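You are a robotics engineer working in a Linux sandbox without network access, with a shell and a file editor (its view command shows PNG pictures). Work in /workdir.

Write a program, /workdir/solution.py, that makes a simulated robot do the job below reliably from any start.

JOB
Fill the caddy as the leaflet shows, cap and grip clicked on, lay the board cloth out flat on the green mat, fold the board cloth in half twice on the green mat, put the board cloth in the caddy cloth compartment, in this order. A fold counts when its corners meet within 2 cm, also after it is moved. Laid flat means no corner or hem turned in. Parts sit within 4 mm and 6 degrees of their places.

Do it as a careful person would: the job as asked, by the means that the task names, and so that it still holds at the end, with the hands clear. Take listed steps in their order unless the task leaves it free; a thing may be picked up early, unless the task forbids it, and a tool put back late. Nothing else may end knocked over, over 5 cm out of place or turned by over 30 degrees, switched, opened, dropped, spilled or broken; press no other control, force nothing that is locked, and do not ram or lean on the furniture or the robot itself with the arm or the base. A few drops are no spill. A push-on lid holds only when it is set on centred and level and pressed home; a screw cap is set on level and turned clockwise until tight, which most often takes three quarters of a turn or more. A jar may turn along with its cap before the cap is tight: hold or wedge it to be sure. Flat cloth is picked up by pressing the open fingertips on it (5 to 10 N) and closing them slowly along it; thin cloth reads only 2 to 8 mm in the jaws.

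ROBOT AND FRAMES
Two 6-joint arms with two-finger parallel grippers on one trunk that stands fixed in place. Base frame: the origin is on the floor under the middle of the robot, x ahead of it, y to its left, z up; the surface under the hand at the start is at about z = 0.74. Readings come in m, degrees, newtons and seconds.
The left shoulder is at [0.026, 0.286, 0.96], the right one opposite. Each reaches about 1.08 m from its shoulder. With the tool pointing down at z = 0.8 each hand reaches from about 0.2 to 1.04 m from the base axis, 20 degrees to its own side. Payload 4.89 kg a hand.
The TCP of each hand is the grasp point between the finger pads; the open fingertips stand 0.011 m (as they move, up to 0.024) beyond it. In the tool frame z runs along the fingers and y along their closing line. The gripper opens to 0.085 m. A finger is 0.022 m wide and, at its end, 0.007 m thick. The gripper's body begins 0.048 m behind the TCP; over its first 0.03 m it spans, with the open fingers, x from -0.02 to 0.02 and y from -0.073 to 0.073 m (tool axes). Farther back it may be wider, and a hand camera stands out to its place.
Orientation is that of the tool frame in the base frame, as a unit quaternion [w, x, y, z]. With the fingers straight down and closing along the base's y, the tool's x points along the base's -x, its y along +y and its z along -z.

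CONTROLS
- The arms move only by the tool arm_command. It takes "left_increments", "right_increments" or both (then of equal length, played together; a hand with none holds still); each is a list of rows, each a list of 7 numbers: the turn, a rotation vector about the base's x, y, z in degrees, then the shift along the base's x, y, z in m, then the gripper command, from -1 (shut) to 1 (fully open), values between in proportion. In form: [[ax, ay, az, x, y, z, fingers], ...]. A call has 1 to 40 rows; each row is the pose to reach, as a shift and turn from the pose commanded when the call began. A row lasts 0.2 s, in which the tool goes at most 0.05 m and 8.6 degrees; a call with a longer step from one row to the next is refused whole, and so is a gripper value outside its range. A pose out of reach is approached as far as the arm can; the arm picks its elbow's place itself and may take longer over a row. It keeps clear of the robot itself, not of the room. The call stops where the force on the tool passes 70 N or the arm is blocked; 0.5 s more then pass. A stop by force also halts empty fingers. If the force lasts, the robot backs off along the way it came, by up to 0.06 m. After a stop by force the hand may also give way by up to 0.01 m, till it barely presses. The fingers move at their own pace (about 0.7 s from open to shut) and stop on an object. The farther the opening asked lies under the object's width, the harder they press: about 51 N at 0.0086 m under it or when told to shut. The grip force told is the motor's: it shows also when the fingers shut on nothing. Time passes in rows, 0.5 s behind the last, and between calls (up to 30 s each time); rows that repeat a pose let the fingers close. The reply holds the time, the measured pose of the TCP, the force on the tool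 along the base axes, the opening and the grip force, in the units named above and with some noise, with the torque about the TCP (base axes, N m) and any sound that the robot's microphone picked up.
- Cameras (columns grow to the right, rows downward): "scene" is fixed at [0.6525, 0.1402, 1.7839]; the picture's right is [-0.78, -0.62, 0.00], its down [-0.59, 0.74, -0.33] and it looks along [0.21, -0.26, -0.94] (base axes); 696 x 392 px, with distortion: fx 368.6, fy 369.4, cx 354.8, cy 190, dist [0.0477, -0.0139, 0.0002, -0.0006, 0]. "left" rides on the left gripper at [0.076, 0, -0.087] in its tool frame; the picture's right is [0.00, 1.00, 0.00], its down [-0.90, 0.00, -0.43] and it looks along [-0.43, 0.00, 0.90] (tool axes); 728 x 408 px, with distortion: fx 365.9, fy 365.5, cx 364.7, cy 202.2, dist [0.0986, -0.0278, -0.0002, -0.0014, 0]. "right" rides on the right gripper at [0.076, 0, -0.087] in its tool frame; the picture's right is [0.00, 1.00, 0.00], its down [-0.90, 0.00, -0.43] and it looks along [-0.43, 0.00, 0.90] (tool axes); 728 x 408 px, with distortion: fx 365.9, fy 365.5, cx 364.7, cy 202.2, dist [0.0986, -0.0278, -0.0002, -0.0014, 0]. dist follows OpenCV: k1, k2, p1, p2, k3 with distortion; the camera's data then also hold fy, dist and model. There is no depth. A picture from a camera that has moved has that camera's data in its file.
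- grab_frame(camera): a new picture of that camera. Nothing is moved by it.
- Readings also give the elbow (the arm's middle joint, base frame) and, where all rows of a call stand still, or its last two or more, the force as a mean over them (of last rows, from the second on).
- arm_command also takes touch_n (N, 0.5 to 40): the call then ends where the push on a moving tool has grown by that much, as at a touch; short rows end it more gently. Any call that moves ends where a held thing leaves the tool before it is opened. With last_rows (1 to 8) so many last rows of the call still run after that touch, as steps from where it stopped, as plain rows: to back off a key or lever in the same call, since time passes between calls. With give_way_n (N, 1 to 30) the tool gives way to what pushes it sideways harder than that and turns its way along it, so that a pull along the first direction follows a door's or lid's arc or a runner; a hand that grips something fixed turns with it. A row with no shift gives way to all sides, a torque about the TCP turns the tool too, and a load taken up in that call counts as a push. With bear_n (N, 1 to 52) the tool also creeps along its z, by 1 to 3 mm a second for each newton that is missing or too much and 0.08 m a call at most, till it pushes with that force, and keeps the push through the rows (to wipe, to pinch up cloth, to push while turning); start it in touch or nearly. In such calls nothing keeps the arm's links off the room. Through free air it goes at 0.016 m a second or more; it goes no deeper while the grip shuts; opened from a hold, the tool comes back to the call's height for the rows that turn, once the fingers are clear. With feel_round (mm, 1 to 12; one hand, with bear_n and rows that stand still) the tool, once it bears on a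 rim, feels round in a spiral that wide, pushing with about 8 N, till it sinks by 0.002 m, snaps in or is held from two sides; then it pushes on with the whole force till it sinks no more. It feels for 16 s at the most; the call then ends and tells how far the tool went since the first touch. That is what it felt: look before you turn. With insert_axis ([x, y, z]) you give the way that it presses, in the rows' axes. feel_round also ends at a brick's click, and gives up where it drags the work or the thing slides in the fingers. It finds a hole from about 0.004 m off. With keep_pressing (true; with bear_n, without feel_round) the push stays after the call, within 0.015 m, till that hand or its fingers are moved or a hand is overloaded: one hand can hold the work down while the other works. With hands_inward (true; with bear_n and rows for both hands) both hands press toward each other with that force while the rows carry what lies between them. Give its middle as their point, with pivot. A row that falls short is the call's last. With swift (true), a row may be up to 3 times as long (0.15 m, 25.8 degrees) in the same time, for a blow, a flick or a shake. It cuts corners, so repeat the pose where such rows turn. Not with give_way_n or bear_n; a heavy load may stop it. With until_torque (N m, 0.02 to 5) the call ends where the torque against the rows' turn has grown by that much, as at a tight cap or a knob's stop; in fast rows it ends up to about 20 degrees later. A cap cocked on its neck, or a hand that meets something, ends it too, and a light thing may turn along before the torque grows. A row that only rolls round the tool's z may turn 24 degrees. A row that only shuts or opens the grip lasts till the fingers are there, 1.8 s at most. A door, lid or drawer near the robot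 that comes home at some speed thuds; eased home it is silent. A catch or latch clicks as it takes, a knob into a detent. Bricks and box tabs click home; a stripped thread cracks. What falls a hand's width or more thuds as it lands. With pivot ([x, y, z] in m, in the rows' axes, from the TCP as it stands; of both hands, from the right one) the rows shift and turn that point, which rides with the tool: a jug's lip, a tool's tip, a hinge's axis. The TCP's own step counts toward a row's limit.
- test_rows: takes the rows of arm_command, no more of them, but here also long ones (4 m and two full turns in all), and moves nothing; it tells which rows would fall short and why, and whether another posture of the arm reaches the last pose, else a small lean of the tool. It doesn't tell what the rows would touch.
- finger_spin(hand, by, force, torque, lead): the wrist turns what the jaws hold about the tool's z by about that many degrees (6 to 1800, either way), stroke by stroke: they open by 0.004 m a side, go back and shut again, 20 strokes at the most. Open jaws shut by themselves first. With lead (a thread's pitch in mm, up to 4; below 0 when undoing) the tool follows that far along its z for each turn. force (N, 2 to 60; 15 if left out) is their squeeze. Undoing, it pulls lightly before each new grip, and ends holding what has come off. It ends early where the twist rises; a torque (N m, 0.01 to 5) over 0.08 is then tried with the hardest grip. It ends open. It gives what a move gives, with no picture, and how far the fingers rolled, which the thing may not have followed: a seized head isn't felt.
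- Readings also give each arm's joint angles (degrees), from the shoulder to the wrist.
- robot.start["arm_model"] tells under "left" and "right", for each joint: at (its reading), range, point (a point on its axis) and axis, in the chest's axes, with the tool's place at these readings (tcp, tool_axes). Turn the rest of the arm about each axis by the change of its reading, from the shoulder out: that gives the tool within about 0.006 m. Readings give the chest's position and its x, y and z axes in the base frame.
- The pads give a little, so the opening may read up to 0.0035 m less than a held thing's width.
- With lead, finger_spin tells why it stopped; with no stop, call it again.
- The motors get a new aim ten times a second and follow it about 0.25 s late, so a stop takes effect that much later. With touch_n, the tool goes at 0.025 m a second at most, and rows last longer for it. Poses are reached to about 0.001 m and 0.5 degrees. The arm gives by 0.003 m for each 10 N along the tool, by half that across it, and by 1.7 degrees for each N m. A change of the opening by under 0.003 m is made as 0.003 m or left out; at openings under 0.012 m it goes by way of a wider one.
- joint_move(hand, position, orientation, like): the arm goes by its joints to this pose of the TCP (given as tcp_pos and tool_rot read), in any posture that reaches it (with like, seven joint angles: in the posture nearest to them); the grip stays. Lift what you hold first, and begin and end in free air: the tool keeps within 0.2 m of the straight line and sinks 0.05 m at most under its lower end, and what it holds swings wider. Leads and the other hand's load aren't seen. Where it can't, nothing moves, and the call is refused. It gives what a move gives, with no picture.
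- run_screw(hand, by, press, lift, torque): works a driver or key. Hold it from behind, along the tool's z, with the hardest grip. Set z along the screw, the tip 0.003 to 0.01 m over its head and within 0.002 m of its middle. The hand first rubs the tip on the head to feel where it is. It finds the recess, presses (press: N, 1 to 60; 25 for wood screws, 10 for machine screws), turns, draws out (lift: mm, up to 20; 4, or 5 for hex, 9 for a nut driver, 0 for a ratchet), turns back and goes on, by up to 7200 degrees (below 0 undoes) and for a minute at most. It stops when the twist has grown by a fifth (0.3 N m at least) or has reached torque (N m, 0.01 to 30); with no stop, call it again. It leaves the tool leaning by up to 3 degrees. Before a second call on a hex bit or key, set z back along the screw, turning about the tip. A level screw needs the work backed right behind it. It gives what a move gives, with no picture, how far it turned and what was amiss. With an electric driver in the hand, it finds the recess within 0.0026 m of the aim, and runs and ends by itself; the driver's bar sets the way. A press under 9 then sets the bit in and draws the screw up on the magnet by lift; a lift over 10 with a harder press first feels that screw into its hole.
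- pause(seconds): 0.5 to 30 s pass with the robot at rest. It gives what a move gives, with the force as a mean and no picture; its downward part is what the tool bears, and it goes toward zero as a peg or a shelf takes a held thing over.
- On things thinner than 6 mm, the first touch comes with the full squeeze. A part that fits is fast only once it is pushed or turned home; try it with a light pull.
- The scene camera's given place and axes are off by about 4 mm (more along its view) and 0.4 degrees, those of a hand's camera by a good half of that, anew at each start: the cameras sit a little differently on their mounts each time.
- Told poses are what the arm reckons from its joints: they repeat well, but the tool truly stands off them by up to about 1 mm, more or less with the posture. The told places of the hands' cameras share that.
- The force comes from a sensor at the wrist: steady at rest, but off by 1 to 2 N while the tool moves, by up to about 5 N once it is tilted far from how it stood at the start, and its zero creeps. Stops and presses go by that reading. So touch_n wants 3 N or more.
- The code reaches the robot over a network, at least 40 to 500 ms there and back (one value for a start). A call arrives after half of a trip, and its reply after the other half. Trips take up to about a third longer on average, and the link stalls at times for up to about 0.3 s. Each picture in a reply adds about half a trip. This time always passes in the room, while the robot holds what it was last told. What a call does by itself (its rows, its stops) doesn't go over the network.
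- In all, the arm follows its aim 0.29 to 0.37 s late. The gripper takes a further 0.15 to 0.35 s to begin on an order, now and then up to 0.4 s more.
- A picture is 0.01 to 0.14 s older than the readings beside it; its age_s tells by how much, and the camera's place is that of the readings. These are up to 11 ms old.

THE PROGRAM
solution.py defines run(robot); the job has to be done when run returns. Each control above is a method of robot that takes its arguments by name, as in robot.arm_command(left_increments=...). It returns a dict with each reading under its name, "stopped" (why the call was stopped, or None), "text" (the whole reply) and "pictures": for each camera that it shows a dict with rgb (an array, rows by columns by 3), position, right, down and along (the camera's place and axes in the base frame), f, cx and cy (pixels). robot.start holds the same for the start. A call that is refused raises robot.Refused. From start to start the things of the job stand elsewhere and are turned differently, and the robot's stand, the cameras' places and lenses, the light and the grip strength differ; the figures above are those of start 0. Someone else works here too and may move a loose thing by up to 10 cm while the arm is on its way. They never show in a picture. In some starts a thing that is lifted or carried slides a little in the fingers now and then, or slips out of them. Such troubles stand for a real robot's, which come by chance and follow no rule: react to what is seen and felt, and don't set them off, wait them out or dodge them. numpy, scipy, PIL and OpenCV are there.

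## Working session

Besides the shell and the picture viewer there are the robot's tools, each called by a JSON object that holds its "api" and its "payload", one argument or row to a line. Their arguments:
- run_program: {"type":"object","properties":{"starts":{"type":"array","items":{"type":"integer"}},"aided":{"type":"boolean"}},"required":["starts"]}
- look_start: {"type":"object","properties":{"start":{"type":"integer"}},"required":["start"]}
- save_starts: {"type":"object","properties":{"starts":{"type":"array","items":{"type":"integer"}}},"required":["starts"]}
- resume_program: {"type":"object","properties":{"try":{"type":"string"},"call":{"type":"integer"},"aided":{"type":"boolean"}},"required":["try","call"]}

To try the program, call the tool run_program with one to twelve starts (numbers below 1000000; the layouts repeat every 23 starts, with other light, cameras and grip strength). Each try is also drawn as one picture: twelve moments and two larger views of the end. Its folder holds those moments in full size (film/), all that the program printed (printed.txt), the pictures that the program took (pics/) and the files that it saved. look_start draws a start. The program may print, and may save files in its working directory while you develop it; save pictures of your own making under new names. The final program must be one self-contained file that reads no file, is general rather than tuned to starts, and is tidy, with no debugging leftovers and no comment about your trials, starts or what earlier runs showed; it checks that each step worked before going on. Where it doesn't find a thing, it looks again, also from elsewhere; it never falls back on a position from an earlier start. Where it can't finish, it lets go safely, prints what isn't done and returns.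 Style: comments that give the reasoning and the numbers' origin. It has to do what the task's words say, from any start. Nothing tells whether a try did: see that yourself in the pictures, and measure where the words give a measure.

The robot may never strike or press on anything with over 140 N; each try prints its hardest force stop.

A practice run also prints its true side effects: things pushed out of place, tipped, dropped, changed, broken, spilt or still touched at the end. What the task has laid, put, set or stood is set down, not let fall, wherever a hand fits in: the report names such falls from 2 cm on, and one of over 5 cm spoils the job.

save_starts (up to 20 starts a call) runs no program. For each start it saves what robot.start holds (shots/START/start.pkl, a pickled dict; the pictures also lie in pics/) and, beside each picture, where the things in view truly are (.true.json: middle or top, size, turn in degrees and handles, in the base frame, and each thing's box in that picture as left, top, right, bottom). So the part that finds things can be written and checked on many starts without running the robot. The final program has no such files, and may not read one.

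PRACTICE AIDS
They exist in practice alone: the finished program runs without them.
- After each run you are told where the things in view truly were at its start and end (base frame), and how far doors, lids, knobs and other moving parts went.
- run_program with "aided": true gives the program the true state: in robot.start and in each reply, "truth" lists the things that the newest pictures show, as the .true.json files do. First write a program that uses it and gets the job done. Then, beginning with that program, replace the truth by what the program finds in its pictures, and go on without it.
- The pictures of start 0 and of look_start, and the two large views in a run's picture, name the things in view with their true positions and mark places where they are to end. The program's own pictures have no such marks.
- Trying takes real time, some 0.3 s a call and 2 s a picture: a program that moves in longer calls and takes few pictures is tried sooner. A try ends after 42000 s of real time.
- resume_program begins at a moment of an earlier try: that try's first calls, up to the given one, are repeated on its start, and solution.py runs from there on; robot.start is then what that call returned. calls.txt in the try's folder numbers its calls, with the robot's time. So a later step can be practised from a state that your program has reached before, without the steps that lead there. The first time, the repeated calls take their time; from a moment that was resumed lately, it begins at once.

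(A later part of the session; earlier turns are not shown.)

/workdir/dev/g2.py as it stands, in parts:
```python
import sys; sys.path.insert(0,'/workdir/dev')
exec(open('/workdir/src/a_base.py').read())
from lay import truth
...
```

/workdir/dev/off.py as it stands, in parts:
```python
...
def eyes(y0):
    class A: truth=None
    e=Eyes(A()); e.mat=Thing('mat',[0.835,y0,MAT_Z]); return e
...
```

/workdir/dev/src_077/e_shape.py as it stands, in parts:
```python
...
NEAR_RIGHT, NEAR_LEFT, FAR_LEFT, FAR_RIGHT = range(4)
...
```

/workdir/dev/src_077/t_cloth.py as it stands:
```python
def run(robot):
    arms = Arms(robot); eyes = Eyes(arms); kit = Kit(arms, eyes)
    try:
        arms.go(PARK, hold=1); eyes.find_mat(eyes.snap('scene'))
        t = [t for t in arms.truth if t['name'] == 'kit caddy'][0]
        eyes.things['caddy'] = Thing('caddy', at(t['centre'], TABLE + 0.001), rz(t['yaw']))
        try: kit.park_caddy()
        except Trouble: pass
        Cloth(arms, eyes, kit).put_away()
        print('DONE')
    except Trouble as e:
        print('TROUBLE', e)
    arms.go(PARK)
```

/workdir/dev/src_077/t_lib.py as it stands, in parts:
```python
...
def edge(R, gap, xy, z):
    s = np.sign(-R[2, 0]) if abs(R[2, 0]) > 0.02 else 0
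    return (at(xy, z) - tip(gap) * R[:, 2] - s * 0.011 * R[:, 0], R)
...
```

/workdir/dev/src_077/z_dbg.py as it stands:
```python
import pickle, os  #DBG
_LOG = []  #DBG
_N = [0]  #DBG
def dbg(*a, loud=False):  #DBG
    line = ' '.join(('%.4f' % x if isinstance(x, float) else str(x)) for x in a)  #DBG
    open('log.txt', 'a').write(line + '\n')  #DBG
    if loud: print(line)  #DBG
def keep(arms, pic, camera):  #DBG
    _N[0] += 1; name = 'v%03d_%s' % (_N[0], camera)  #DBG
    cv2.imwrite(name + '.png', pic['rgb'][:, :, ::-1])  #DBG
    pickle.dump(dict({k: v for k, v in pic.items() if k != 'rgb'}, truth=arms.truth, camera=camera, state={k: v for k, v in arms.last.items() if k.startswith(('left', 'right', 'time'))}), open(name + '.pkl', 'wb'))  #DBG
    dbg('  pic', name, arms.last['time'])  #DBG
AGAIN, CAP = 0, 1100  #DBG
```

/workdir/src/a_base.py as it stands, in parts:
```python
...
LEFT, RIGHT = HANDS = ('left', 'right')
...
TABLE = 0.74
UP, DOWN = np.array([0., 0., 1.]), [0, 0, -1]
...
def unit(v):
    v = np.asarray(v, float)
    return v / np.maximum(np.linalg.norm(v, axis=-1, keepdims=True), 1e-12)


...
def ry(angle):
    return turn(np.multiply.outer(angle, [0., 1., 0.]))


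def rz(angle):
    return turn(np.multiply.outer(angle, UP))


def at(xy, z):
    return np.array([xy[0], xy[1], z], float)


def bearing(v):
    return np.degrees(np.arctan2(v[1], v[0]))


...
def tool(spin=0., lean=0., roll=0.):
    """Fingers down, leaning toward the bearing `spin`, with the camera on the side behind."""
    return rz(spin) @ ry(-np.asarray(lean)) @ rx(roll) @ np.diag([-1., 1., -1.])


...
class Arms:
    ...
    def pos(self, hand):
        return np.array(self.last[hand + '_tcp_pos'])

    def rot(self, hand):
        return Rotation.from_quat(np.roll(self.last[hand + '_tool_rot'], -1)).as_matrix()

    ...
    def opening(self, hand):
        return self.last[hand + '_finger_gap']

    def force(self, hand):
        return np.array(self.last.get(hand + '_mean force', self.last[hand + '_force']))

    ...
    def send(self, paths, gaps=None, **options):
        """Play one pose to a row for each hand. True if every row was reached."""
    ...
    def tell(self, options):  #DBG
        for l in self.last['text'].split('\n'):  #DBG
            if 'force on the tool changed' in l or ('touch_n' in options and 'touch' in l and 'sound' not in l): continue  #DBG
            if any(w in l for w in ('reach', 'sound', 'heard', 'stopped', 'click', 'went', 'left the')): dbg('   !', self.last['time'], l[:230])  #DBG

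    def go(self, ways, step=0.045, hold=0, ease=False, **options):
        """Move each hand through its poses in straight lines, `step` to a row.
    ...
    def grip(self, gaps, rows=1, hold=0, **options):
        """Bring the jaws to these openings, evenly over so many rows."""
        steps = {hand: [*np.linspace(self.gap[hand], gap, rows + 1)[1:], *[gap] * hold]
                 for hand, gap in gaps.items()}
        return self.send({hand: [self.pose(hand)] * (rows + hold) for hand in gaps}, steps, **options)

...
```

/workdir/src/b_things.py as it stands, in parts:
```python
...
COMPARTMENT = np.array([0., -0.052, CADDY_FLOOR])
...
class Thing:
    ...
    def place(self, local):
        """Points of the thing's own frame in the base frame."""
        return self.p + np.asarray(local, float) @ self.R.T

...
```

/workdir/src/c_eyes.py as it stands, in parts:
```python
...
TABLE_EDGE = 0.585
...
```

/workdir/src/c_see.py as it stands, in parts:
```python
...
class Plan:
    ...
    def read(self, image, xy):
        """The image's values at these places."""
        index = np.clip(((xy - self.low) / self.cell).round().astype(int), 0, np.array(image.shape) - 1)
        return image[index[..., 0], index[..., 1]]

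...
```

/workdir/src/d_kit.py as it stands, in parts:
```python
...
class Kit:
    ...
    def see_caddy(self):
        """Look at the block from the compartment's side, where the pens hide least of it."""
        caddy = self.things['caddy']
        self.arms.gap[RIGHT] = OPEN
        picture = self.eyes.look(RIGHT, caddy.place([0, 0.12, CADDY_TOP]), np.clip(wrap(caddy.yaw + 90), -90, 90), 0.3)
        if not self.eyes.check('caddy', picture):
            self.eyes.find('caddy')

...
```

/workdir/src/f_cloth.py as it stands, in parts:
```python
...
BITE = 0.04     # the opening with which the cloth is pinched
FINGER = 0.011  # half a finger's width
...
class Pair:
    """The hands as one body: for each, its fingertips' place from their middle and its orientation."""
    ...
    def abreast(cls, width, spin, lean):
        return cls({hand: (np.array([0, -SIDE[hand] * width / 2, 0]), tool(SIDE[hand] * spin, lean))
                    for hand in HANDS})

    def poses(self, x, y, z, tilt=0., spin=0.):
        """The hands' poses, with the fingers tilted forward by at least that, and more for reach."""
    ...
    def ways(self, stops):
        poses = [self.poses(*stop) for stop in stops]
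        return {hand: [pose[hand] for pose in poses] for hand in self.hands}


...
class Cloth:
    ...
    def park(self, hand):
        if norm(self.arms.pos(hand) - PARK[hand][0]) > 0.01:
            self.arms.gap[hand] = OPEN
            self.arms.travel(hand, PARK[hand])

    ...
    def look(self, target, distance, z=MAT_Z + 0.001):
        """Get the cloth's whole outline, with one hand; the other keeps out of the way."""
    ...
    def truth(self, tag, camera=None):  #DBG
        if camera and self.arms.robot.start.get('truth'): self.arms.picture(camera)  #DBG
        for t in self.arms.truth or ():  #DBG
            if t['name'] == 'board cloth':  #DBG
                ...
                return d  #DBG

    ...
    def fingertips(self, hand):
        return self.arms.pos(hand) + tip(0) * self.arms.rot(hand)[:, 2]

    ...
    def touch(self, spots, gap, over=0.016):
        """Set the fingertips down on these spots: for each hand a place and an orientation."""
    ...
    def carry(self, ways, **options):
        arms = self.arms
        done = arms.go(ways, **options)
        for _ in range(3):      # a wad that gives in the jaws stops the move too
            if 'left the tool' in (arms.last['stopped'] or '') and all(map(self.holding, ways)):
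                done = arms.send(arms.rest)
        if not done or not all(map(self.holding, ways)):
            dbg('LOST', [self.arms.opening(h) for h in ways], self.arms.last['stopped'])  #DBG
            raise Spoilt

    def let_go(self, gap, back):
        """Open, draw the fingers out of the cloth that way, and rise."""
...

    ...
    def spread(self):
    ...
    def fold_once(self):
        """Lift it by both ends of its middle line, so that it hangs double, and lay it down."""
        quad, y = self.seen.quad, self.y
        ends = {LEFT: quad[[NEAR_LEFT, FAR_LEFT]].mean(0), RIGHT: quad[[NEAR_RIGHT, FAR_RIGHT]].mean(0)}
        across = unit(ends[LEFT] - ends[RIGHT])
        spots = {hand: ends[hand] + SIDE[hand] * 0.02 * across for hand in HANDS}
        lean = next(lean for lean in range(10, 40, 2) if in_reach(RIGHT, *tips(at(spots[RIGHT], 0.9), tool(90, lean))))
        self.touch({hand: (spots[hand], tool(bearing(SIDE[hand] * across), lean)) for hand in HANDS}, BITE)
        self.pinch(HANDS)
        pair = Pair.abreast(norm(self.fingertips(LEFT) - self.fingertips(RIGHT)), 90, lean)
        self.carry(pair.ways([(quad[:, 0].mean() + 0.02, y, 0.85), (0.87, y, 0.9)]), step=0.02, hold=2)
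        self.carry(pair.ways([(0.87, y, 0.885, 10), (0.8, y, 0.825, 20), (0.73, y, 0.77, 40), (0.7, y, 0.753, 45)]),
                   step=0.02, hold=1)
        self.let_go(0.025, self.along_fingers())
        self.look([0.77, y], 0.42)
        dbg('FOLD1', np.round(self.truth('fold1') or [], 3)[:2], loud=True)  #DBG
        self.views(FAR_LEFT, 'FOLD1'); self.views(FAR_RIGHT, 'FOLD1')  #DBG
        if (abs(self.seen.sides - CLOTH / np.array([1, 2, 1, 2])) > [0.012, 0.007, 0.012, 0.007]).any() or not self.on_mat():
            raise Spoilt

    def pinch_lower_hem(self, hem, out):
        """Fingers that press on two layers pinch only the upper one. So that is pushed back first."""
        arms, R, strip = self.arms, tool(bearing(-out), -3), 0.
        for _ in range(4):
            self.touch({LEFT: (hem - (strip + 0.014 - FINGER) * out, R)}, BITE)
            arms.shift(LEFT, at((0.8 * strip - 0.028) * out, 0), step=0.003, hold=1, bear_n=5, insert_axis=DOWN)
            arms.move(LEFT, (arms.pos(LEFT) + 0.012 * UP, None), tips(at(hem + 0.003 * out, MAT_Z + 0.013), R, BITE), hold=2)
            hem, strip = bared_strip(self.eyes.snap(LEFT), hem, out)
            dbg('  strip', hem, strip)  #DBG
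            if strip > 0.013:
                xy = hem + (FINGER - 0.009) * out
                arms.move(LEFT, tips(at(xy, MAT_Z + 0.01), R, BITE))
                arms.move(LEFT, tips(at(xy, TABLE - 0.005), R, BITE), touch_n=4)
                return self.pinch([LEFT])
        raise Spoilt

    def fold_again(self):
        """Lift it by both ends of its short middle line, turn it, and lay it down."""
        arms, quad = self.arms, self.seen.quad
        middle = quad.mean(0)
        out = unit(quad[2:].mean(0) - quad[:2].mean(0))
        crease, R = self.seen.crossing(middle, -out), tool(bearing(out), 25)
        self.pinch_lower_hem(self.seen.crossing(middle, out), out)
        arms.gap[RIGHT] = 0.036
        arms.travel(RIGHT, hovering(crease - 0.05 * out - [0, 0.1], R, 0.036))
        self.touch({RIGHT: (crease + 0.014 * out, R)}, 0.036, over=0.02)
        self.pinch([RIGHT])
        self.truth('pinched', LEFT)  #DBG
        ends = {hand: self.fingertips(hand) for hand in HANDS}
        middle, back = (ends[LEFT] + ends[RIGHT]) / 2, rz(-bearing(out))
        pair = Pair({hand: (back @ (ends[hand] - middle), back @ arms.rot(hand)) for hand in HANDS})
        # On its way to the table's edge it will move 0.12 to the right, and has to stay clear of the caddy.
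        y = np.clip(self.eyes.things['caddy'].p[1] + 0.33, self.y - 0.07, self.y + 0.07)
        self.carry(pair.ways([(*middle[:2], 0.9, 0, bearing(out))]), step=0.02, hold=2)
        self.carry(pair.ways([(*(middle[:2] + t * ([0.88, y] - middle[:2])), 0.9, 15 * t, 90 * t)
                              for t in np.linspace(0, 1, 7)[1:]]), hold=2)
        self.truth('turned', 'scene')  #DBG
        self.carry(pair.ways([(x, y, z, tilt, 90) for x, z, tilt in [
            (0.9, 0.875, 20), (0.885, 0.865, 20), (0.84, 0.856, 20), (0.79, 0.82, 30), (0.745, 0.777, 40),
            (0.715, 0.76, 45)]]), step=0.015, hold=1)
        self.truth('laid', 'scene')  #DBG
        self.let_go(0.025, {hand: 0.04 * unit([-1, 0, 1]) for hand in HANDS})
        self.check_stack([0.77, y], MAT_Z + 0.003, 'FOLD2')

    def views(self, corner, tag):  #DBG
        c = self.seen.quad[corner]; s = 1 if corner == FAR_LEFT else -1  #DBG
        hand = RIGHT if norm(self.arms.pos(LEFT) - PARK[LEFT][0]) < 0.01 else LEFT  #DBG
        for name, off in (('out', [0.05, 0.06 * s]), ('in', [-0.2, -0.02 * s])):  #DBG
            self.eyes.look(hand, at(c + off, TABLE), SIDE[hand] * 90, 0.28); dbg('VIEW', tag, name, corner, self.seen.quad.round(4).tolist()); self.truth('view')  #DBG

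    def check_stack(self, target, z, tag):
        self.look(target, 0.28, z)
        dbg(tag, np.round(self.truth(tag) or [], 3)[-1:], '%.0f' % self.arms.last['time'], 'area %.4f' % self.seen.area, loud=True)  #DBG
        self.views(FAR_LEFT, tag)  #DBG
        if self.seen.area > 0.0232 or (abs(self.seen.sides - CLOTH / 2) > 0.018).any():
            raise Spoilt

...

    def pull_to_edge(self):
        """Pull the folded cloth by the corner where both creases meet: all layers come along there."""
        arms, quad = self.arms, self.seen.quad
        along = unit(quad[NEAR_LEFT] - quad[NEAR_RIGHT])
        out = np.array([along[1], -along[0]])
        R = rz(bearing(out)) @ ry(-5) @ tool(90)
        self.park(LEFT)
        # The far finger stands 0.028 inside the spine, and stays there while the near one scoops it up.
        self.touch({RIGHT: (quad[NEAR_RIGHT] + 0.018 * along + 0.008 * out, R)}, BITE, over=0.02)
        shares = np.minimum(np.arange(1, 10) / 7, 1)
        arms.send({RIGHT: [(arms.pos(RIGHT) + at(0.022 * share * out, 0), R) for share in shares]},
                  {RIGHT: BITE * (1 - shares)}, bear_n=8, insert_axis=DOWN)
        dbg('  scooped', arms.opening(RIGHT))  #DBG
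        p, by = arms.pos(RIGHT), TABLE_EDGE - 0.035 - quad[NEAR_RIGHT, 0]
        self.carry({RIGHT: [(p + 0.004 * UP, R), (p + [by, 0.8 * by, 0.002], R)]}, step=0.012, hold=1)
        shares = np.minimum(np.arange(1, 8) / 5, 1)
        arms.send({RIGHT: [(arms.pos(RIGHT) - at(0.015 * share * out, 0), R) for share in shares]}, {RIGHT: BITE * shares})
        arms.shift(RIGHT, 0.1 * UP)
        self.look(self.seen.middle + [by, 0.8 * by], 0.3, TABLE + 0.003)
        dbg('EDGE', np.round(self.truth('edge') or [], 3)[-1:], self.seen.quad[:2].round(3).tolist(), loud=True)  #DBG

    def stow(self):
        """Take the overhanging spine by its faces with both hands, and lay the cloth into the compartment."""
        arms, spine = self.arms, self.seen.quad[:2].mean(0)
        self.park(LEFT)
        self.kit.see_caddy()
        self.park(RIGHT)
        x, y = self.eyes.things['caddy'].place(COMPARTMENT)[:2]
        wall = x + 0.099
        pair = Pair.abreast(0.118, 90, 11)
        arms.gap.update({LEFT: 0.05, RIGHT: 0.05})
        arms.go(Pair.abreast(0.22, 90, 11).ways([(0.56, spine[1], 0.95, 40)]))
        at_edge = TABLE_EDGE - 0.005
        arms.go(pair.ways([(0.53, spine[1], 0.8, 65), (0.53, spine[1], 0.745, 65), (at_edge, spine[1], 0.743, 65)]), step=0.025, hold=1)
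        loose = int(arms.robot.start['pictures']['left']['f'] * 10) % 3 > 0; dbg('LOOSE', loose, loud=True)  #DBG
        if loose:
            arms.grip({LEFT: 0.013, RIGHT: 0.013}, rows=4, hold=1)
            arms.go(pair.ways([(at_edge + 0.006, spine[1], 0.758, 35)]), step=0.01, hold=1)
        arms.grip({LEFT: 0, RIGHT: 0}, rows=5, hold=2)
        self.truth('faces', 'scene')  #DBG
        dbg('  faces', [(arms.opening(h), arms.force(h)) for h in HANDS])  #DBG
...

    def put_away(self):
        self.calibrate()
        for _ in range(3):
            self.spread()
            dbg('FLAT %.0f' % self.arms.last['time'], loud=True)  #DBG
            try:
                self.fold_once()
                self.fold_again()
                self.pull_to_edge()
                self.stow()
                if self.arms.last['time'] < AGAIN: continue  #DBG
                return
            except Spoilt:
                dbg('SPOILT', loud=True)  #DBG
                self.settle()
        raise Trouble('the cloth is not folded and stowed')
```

View /workdir/dev/a.png

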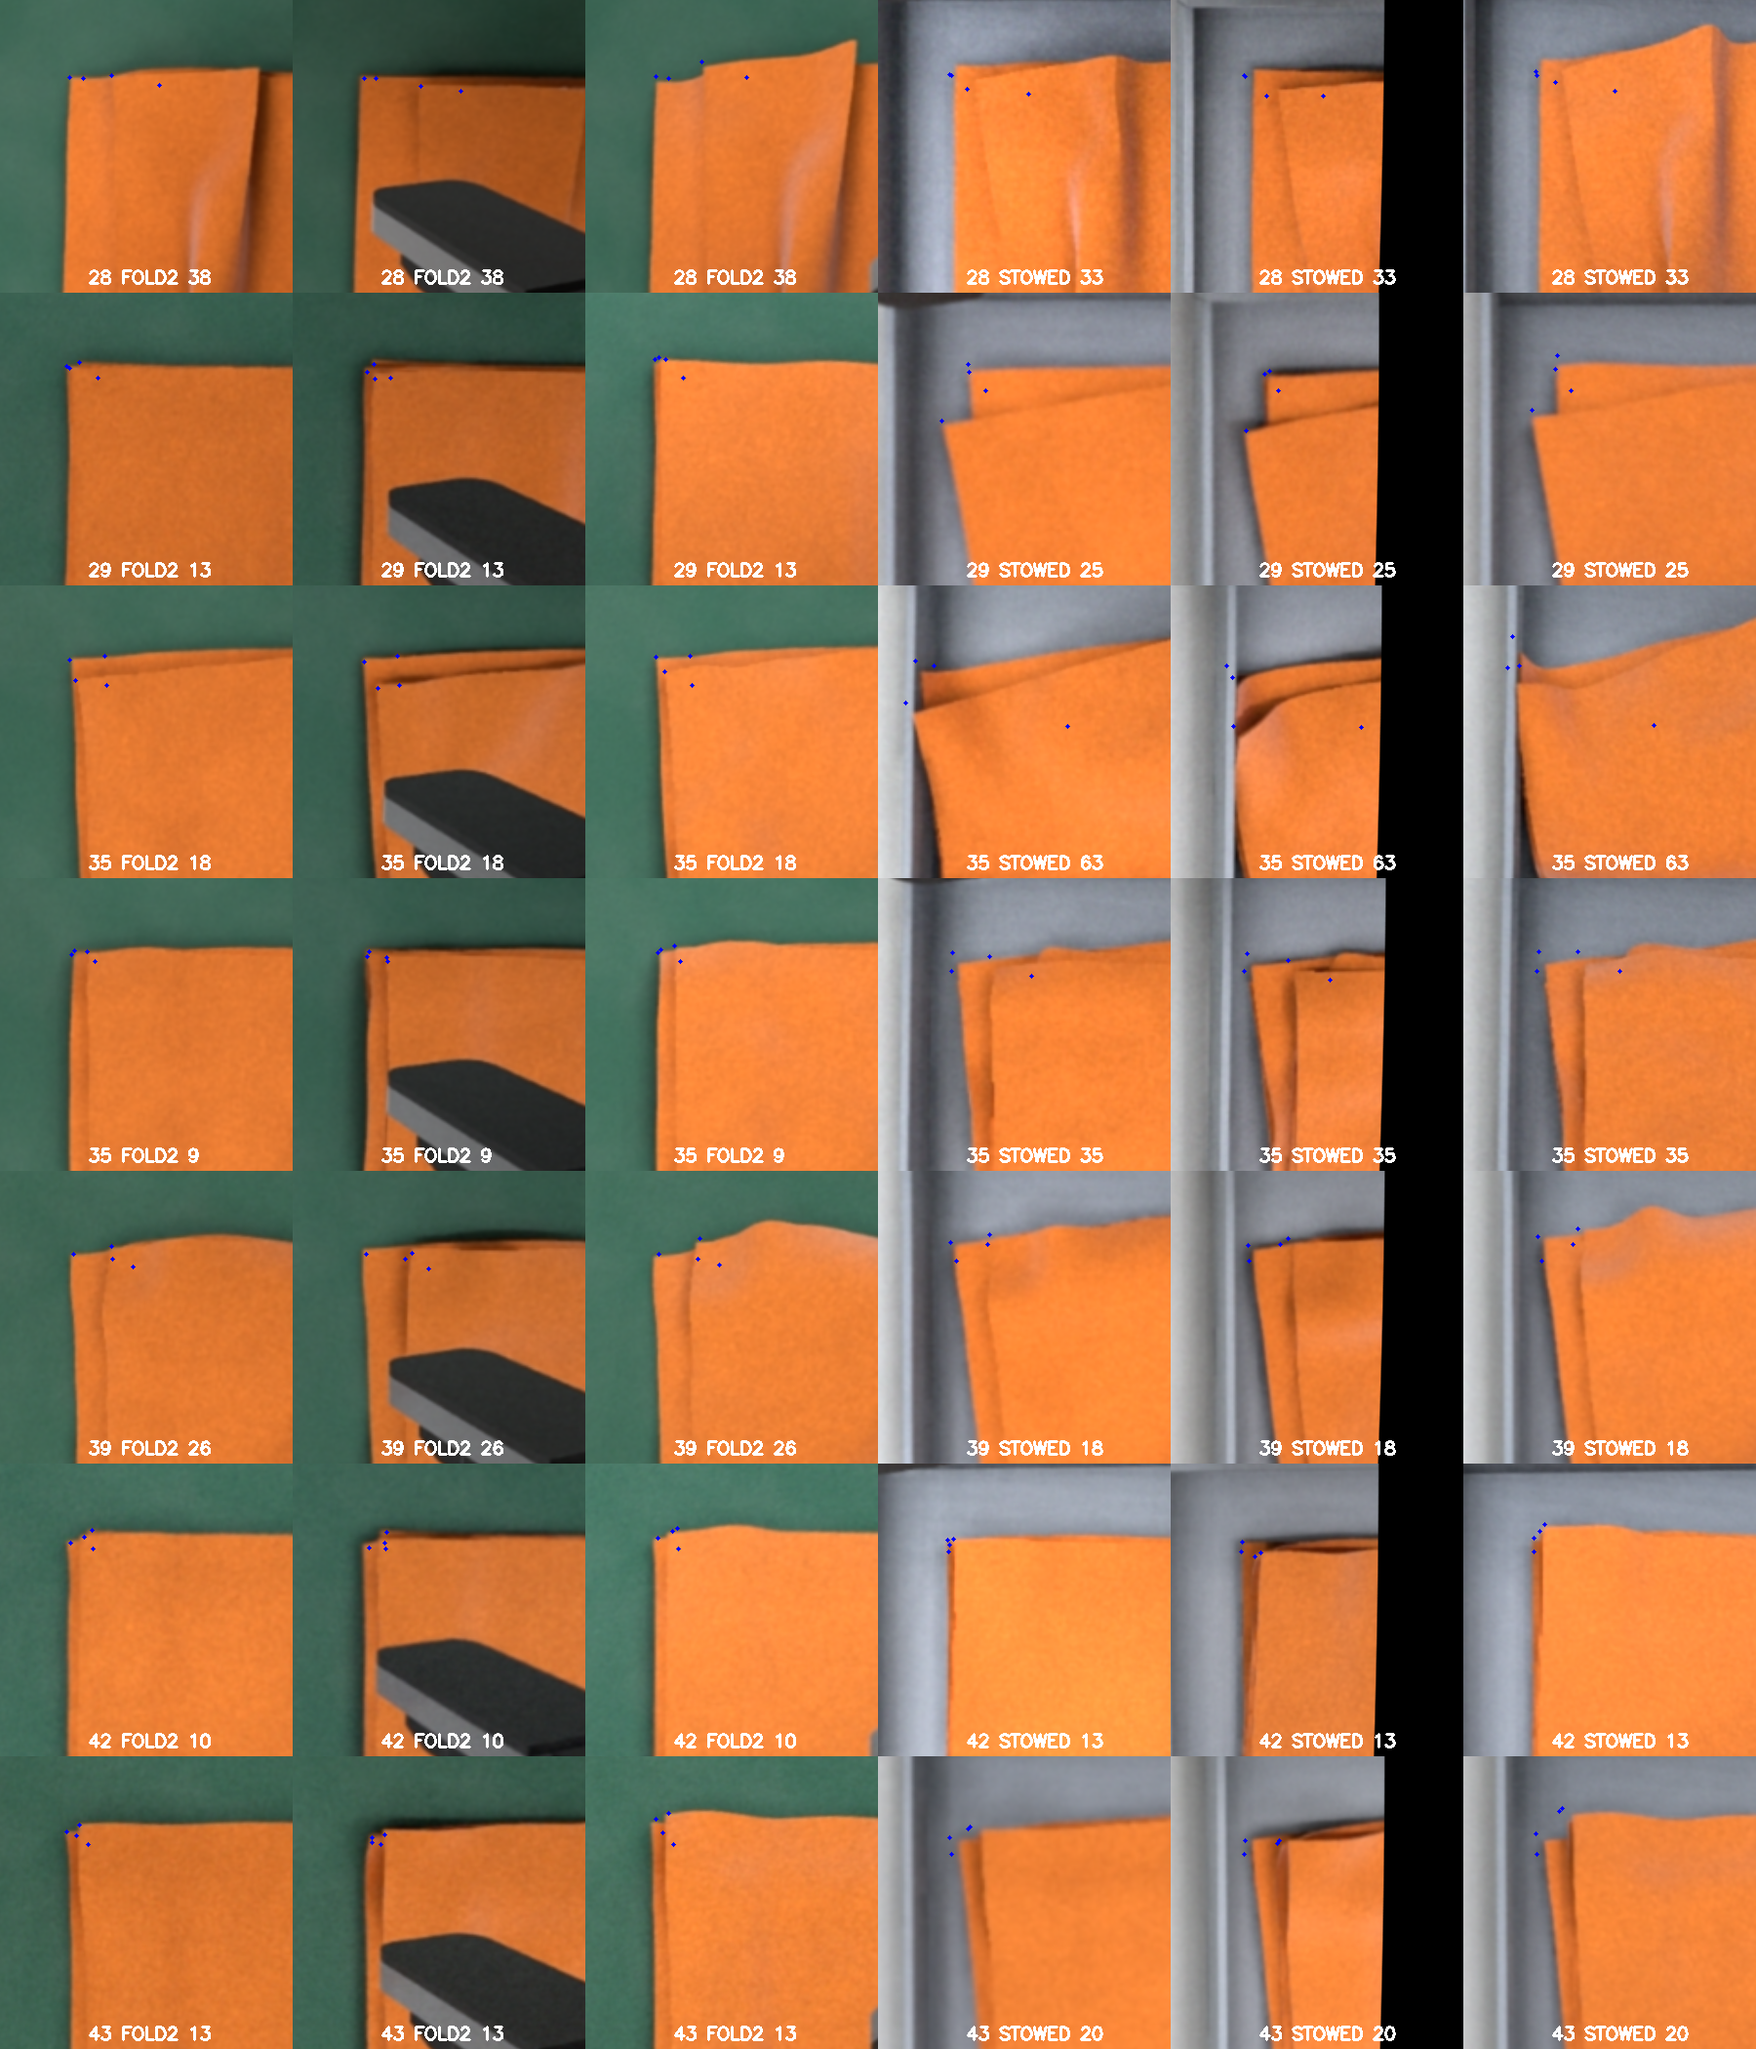

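```bash
cd /workdir; python3 - <<'E'
s=open('src/f_cloth.py').read()
s=s.replace("at((0.8 * strip - 0.028) * out, 0)","at((0.8 * strip - 0.021) * out, 0)").replace("            if strip > 0.013:\n","            if strip > 0.0075:\n").replace("xy = hem + (FINGER - 0.009) * out","xy = hem + (FINGER - min(strip, 0.009)) * out")
s=s.replace("self.touch({RIGHT: (crease + 0.014 * out, R)}, 0.036, over=0.02)","self.touch({RIGHT: (crease + pick('crease', 0.014, 0.022) * out, R)}, 0.036, over=0.02)")
s=s.replace("        self.views(FAR_LEFT, 'FOLD1'); self.views(FAR_RIGHT, 'FOLD1')  #DBG\n","")
s=s.replace("(('out', [0.05, 0.06 * s]), ('in', [-0.2, -0.02 * s]))","(('out', [0.08, (0.02 if hand == LEFT else 0.08) * s]), ('in', [-0.2, -0.02 * s]))")
a=s.index("    def pull_to_edge(self):"); b=s.index("    def put_away")
s=s[:a]+'''    def pull_to_edge(self):
        """Pull the folded cloth by its spine until that stands out over the table's edge."""
        arms, quad = self.arms, self.seen.quad
        along = unit(quad[NEAR_LEFT] - quad[NEAR_RIGHT])
        out = np.array([along[1], -along[0]])
        mode, tilt, inside = pick('mode', 'one', 'wide', 'narrow'), pick('tilt', -3, 3), pick('inside', 0.03, 0.038)
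        pair = {'one': Pair({RIGHT: (np.zeros(3), tool(90))}), 'wide': Pair.abreast(0.118, 90, 11), 'narrow': Pair.abreast(0.088, 90, 20)}[mode]
        swing, gap = rz(bearing(out)) @ ry(-tilt), inside + 0.01
        middle = quad[:2].mean(0) + (inside - gap / 2) * out - 0.004 * along
        spots = {hand: (middle + (swing @ place)[:2], swing @ R) for hand, (place, R) in pair.hands.items()}
        if mode == 'one':
            self.park(LEFT)
        else:
            arms.go(Pair.abreast(0.22, 90, 15).poses(*middle, 0.93))
        self.touch(spots, gap, over=0.02)
        shares = np.minimum(np.arange(1, 10) / 7, 1)
        arms.send({hand: [(arms.pos(hand) + at(gap / 2 * share * out, 0), R) for share in shares] for hand, (_, R) in spots.items()},
                  {hand: gap * (1 - shares) for hand in spots}, bear_n=8, insert_axis=DOWN)
        dbg('  scooped', [arms.opening(h) for h in spots]); self.truth('scooped', 'scene')  #DBG
        pair = Pair({hand: (place, ry(-tilt) @ R) for hand, (place, R) in pair.hands.items()})
        x, y, z = np.mean([self.fingertips(hand) for hand in spots], 0)
        self.carry(pair.ways([(x, y, z + 0.004, 0, bearing(out)), (TABLE_EDGE - 0.038 + inside, y, z + 0.002)]), step=0.012, hold=1)
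        self.truth('pulled', 'scene')  #DBG
        shares = np.minimum(np.arange(1, 8) / 5, 1)
        arms.send({hand: [(arms.pos(hand) - [0.015 * share, 0, 0], arms.rot(hand)) for share in shares] for hand in spots},
                  {hand: BITE * shares for hand in spots})
        arms.go({hand: (arms.pos(hand) - 0.12 * arms.rot(hand)[:, 2], None) for hand in spots})
        self.look([0.62, y], 0.3, TABLE + 0.003)
        dbg('EDGE', np.round(self.truth('edge') or [], 3)[-1:], self.seen.quad[:2].round(3).tolist())  #DBG

    def stow(self, real=True):
        """Take the overhanging spine by its faces with both hands, and lay the cloth into the compartment."""
        arms, spine = self.arms, self.seen.quad[:2].mean(0) - [0, 0.005]
        x, y, dz = 0.8, spine[1], -0.003
        if real:
            self.park(LEFT)
            self.kit.see_caddy()
            self.park(RIGHT)
            x, y = self.eyes.things['caddy'].place(COMPARTMENT)[:2]; dz = 0
        wall = x + 0.099
        pair = Pair.abreast(0.118, 90, 11) if pick('faces', 'wide', 'narrow') == 'wide' else Pair.abreast(0.088, 90, 20)
        arms.gap.update({LEFT: 0.05, RIGHT: 0.05})
        arms.go(Pair.abreast(0.22, 90, 11).ways([(0.56, spine[1], 0.95, 40)]))
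        at_edge = TABLE_EDGE - 0.005
        arms.go(pair.ways([(0.53, spine[1], 0.8, 65), (0.53, spine[1], 0.745, 65), (at_edge, spine[1], 0.743, 65)]), step=0.025, hold=1)
        arms.grip({LEFT: 0.013, RIGHT: 0.013}, rows=4, hold=1)
        arms.go(pair.ways([(at_edge + 0.006, spine[1], 0.758, 35)]), step=0.01, hold=1)
        arms.grip({LEFT: 0, RIGHT: 0}, rows=5, hold=2)
        self.truth('faces', 'scene')  #DBG
        dbg('  faces', [arms.opening(h) for h in HANDS], [arms.force(h) for h in HANDS])  #DBG
        self.carry(pair.ways([(0.59, spine[1], 0.78, 35), (0.63, spine[1], 0.85, 30), (0.68, spine[1], 0.92, 20)]), step=0.02, hold=2)
        self.carry(pair.ways([(wall - 0.05, y, 0.92, 25)]), step=0.03, hold=2, ease=True)
        self.truth('over', 'scene')  #DBG
        self.carry(pair.ways([(wall - 0.04, y, 0.887, 28), (wall + 0.002, y, 0.887, 30)]), step=0.012, hold=1)
        self.carry(pair.ways([(wall - back, y, z + dz, tilt) for back, z, tilt in [
            (0.002, 0.868, 30), (0.035, 0.85, 28), (0.08, 0.82, 28), (0.13, 0.778, 30), (0.155, 0.76, 35)]]), step=0.015, hold=1)
        self.let_go(0.018, {hand: np.array([-0.018, 0, 0.034]) for hand in HANDS})
        self.check_stack([x, y], TABLE + 0.008 + dz, 'STOWED' if real else 'RELAID')

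'''+s[b:]
s=s.replace('''                self.pull_to_edge()
                self.stow()
''','''                for real in (False, False, True):
                    self.pull_to_edge()
                    self.stow(real)
                    if self.truth('x')[-1] > 0.03: break
''').replace("        for _ in range(3):\n            self.spread()","        for _ in range(6):\n            self.spread()")
s=s.replace("'area %.4f' % self.seen.area, loud=True)","loud=True)")
open('src/f_cloth.py','w').write(s)
s=open('src/z_dbg.py').read().replace("AGAIN, CAP = 0, 1100  #DBG","""AGAIN, CAP = 650, 900  #DBG
_RNG = np.random.default_rng(int.from_bytes(os.urandom(4), 'little'))  #DBG
def pick(name, *values):  #DBG
    v = values[_RNG.integers(len(values))]; dbg('PICK', name, v); return v  #DBG""")
open('src/z_dbg.py','w').write(s)
s=open('src/a_base.py').read().replace("'went', 'left the'))","'went', 'left the', 'meet'))"); open('src/a_base.py','w').write(s)
E
dev/b.sh t_cloth.py
```

```text
2165 ../solution.py
```

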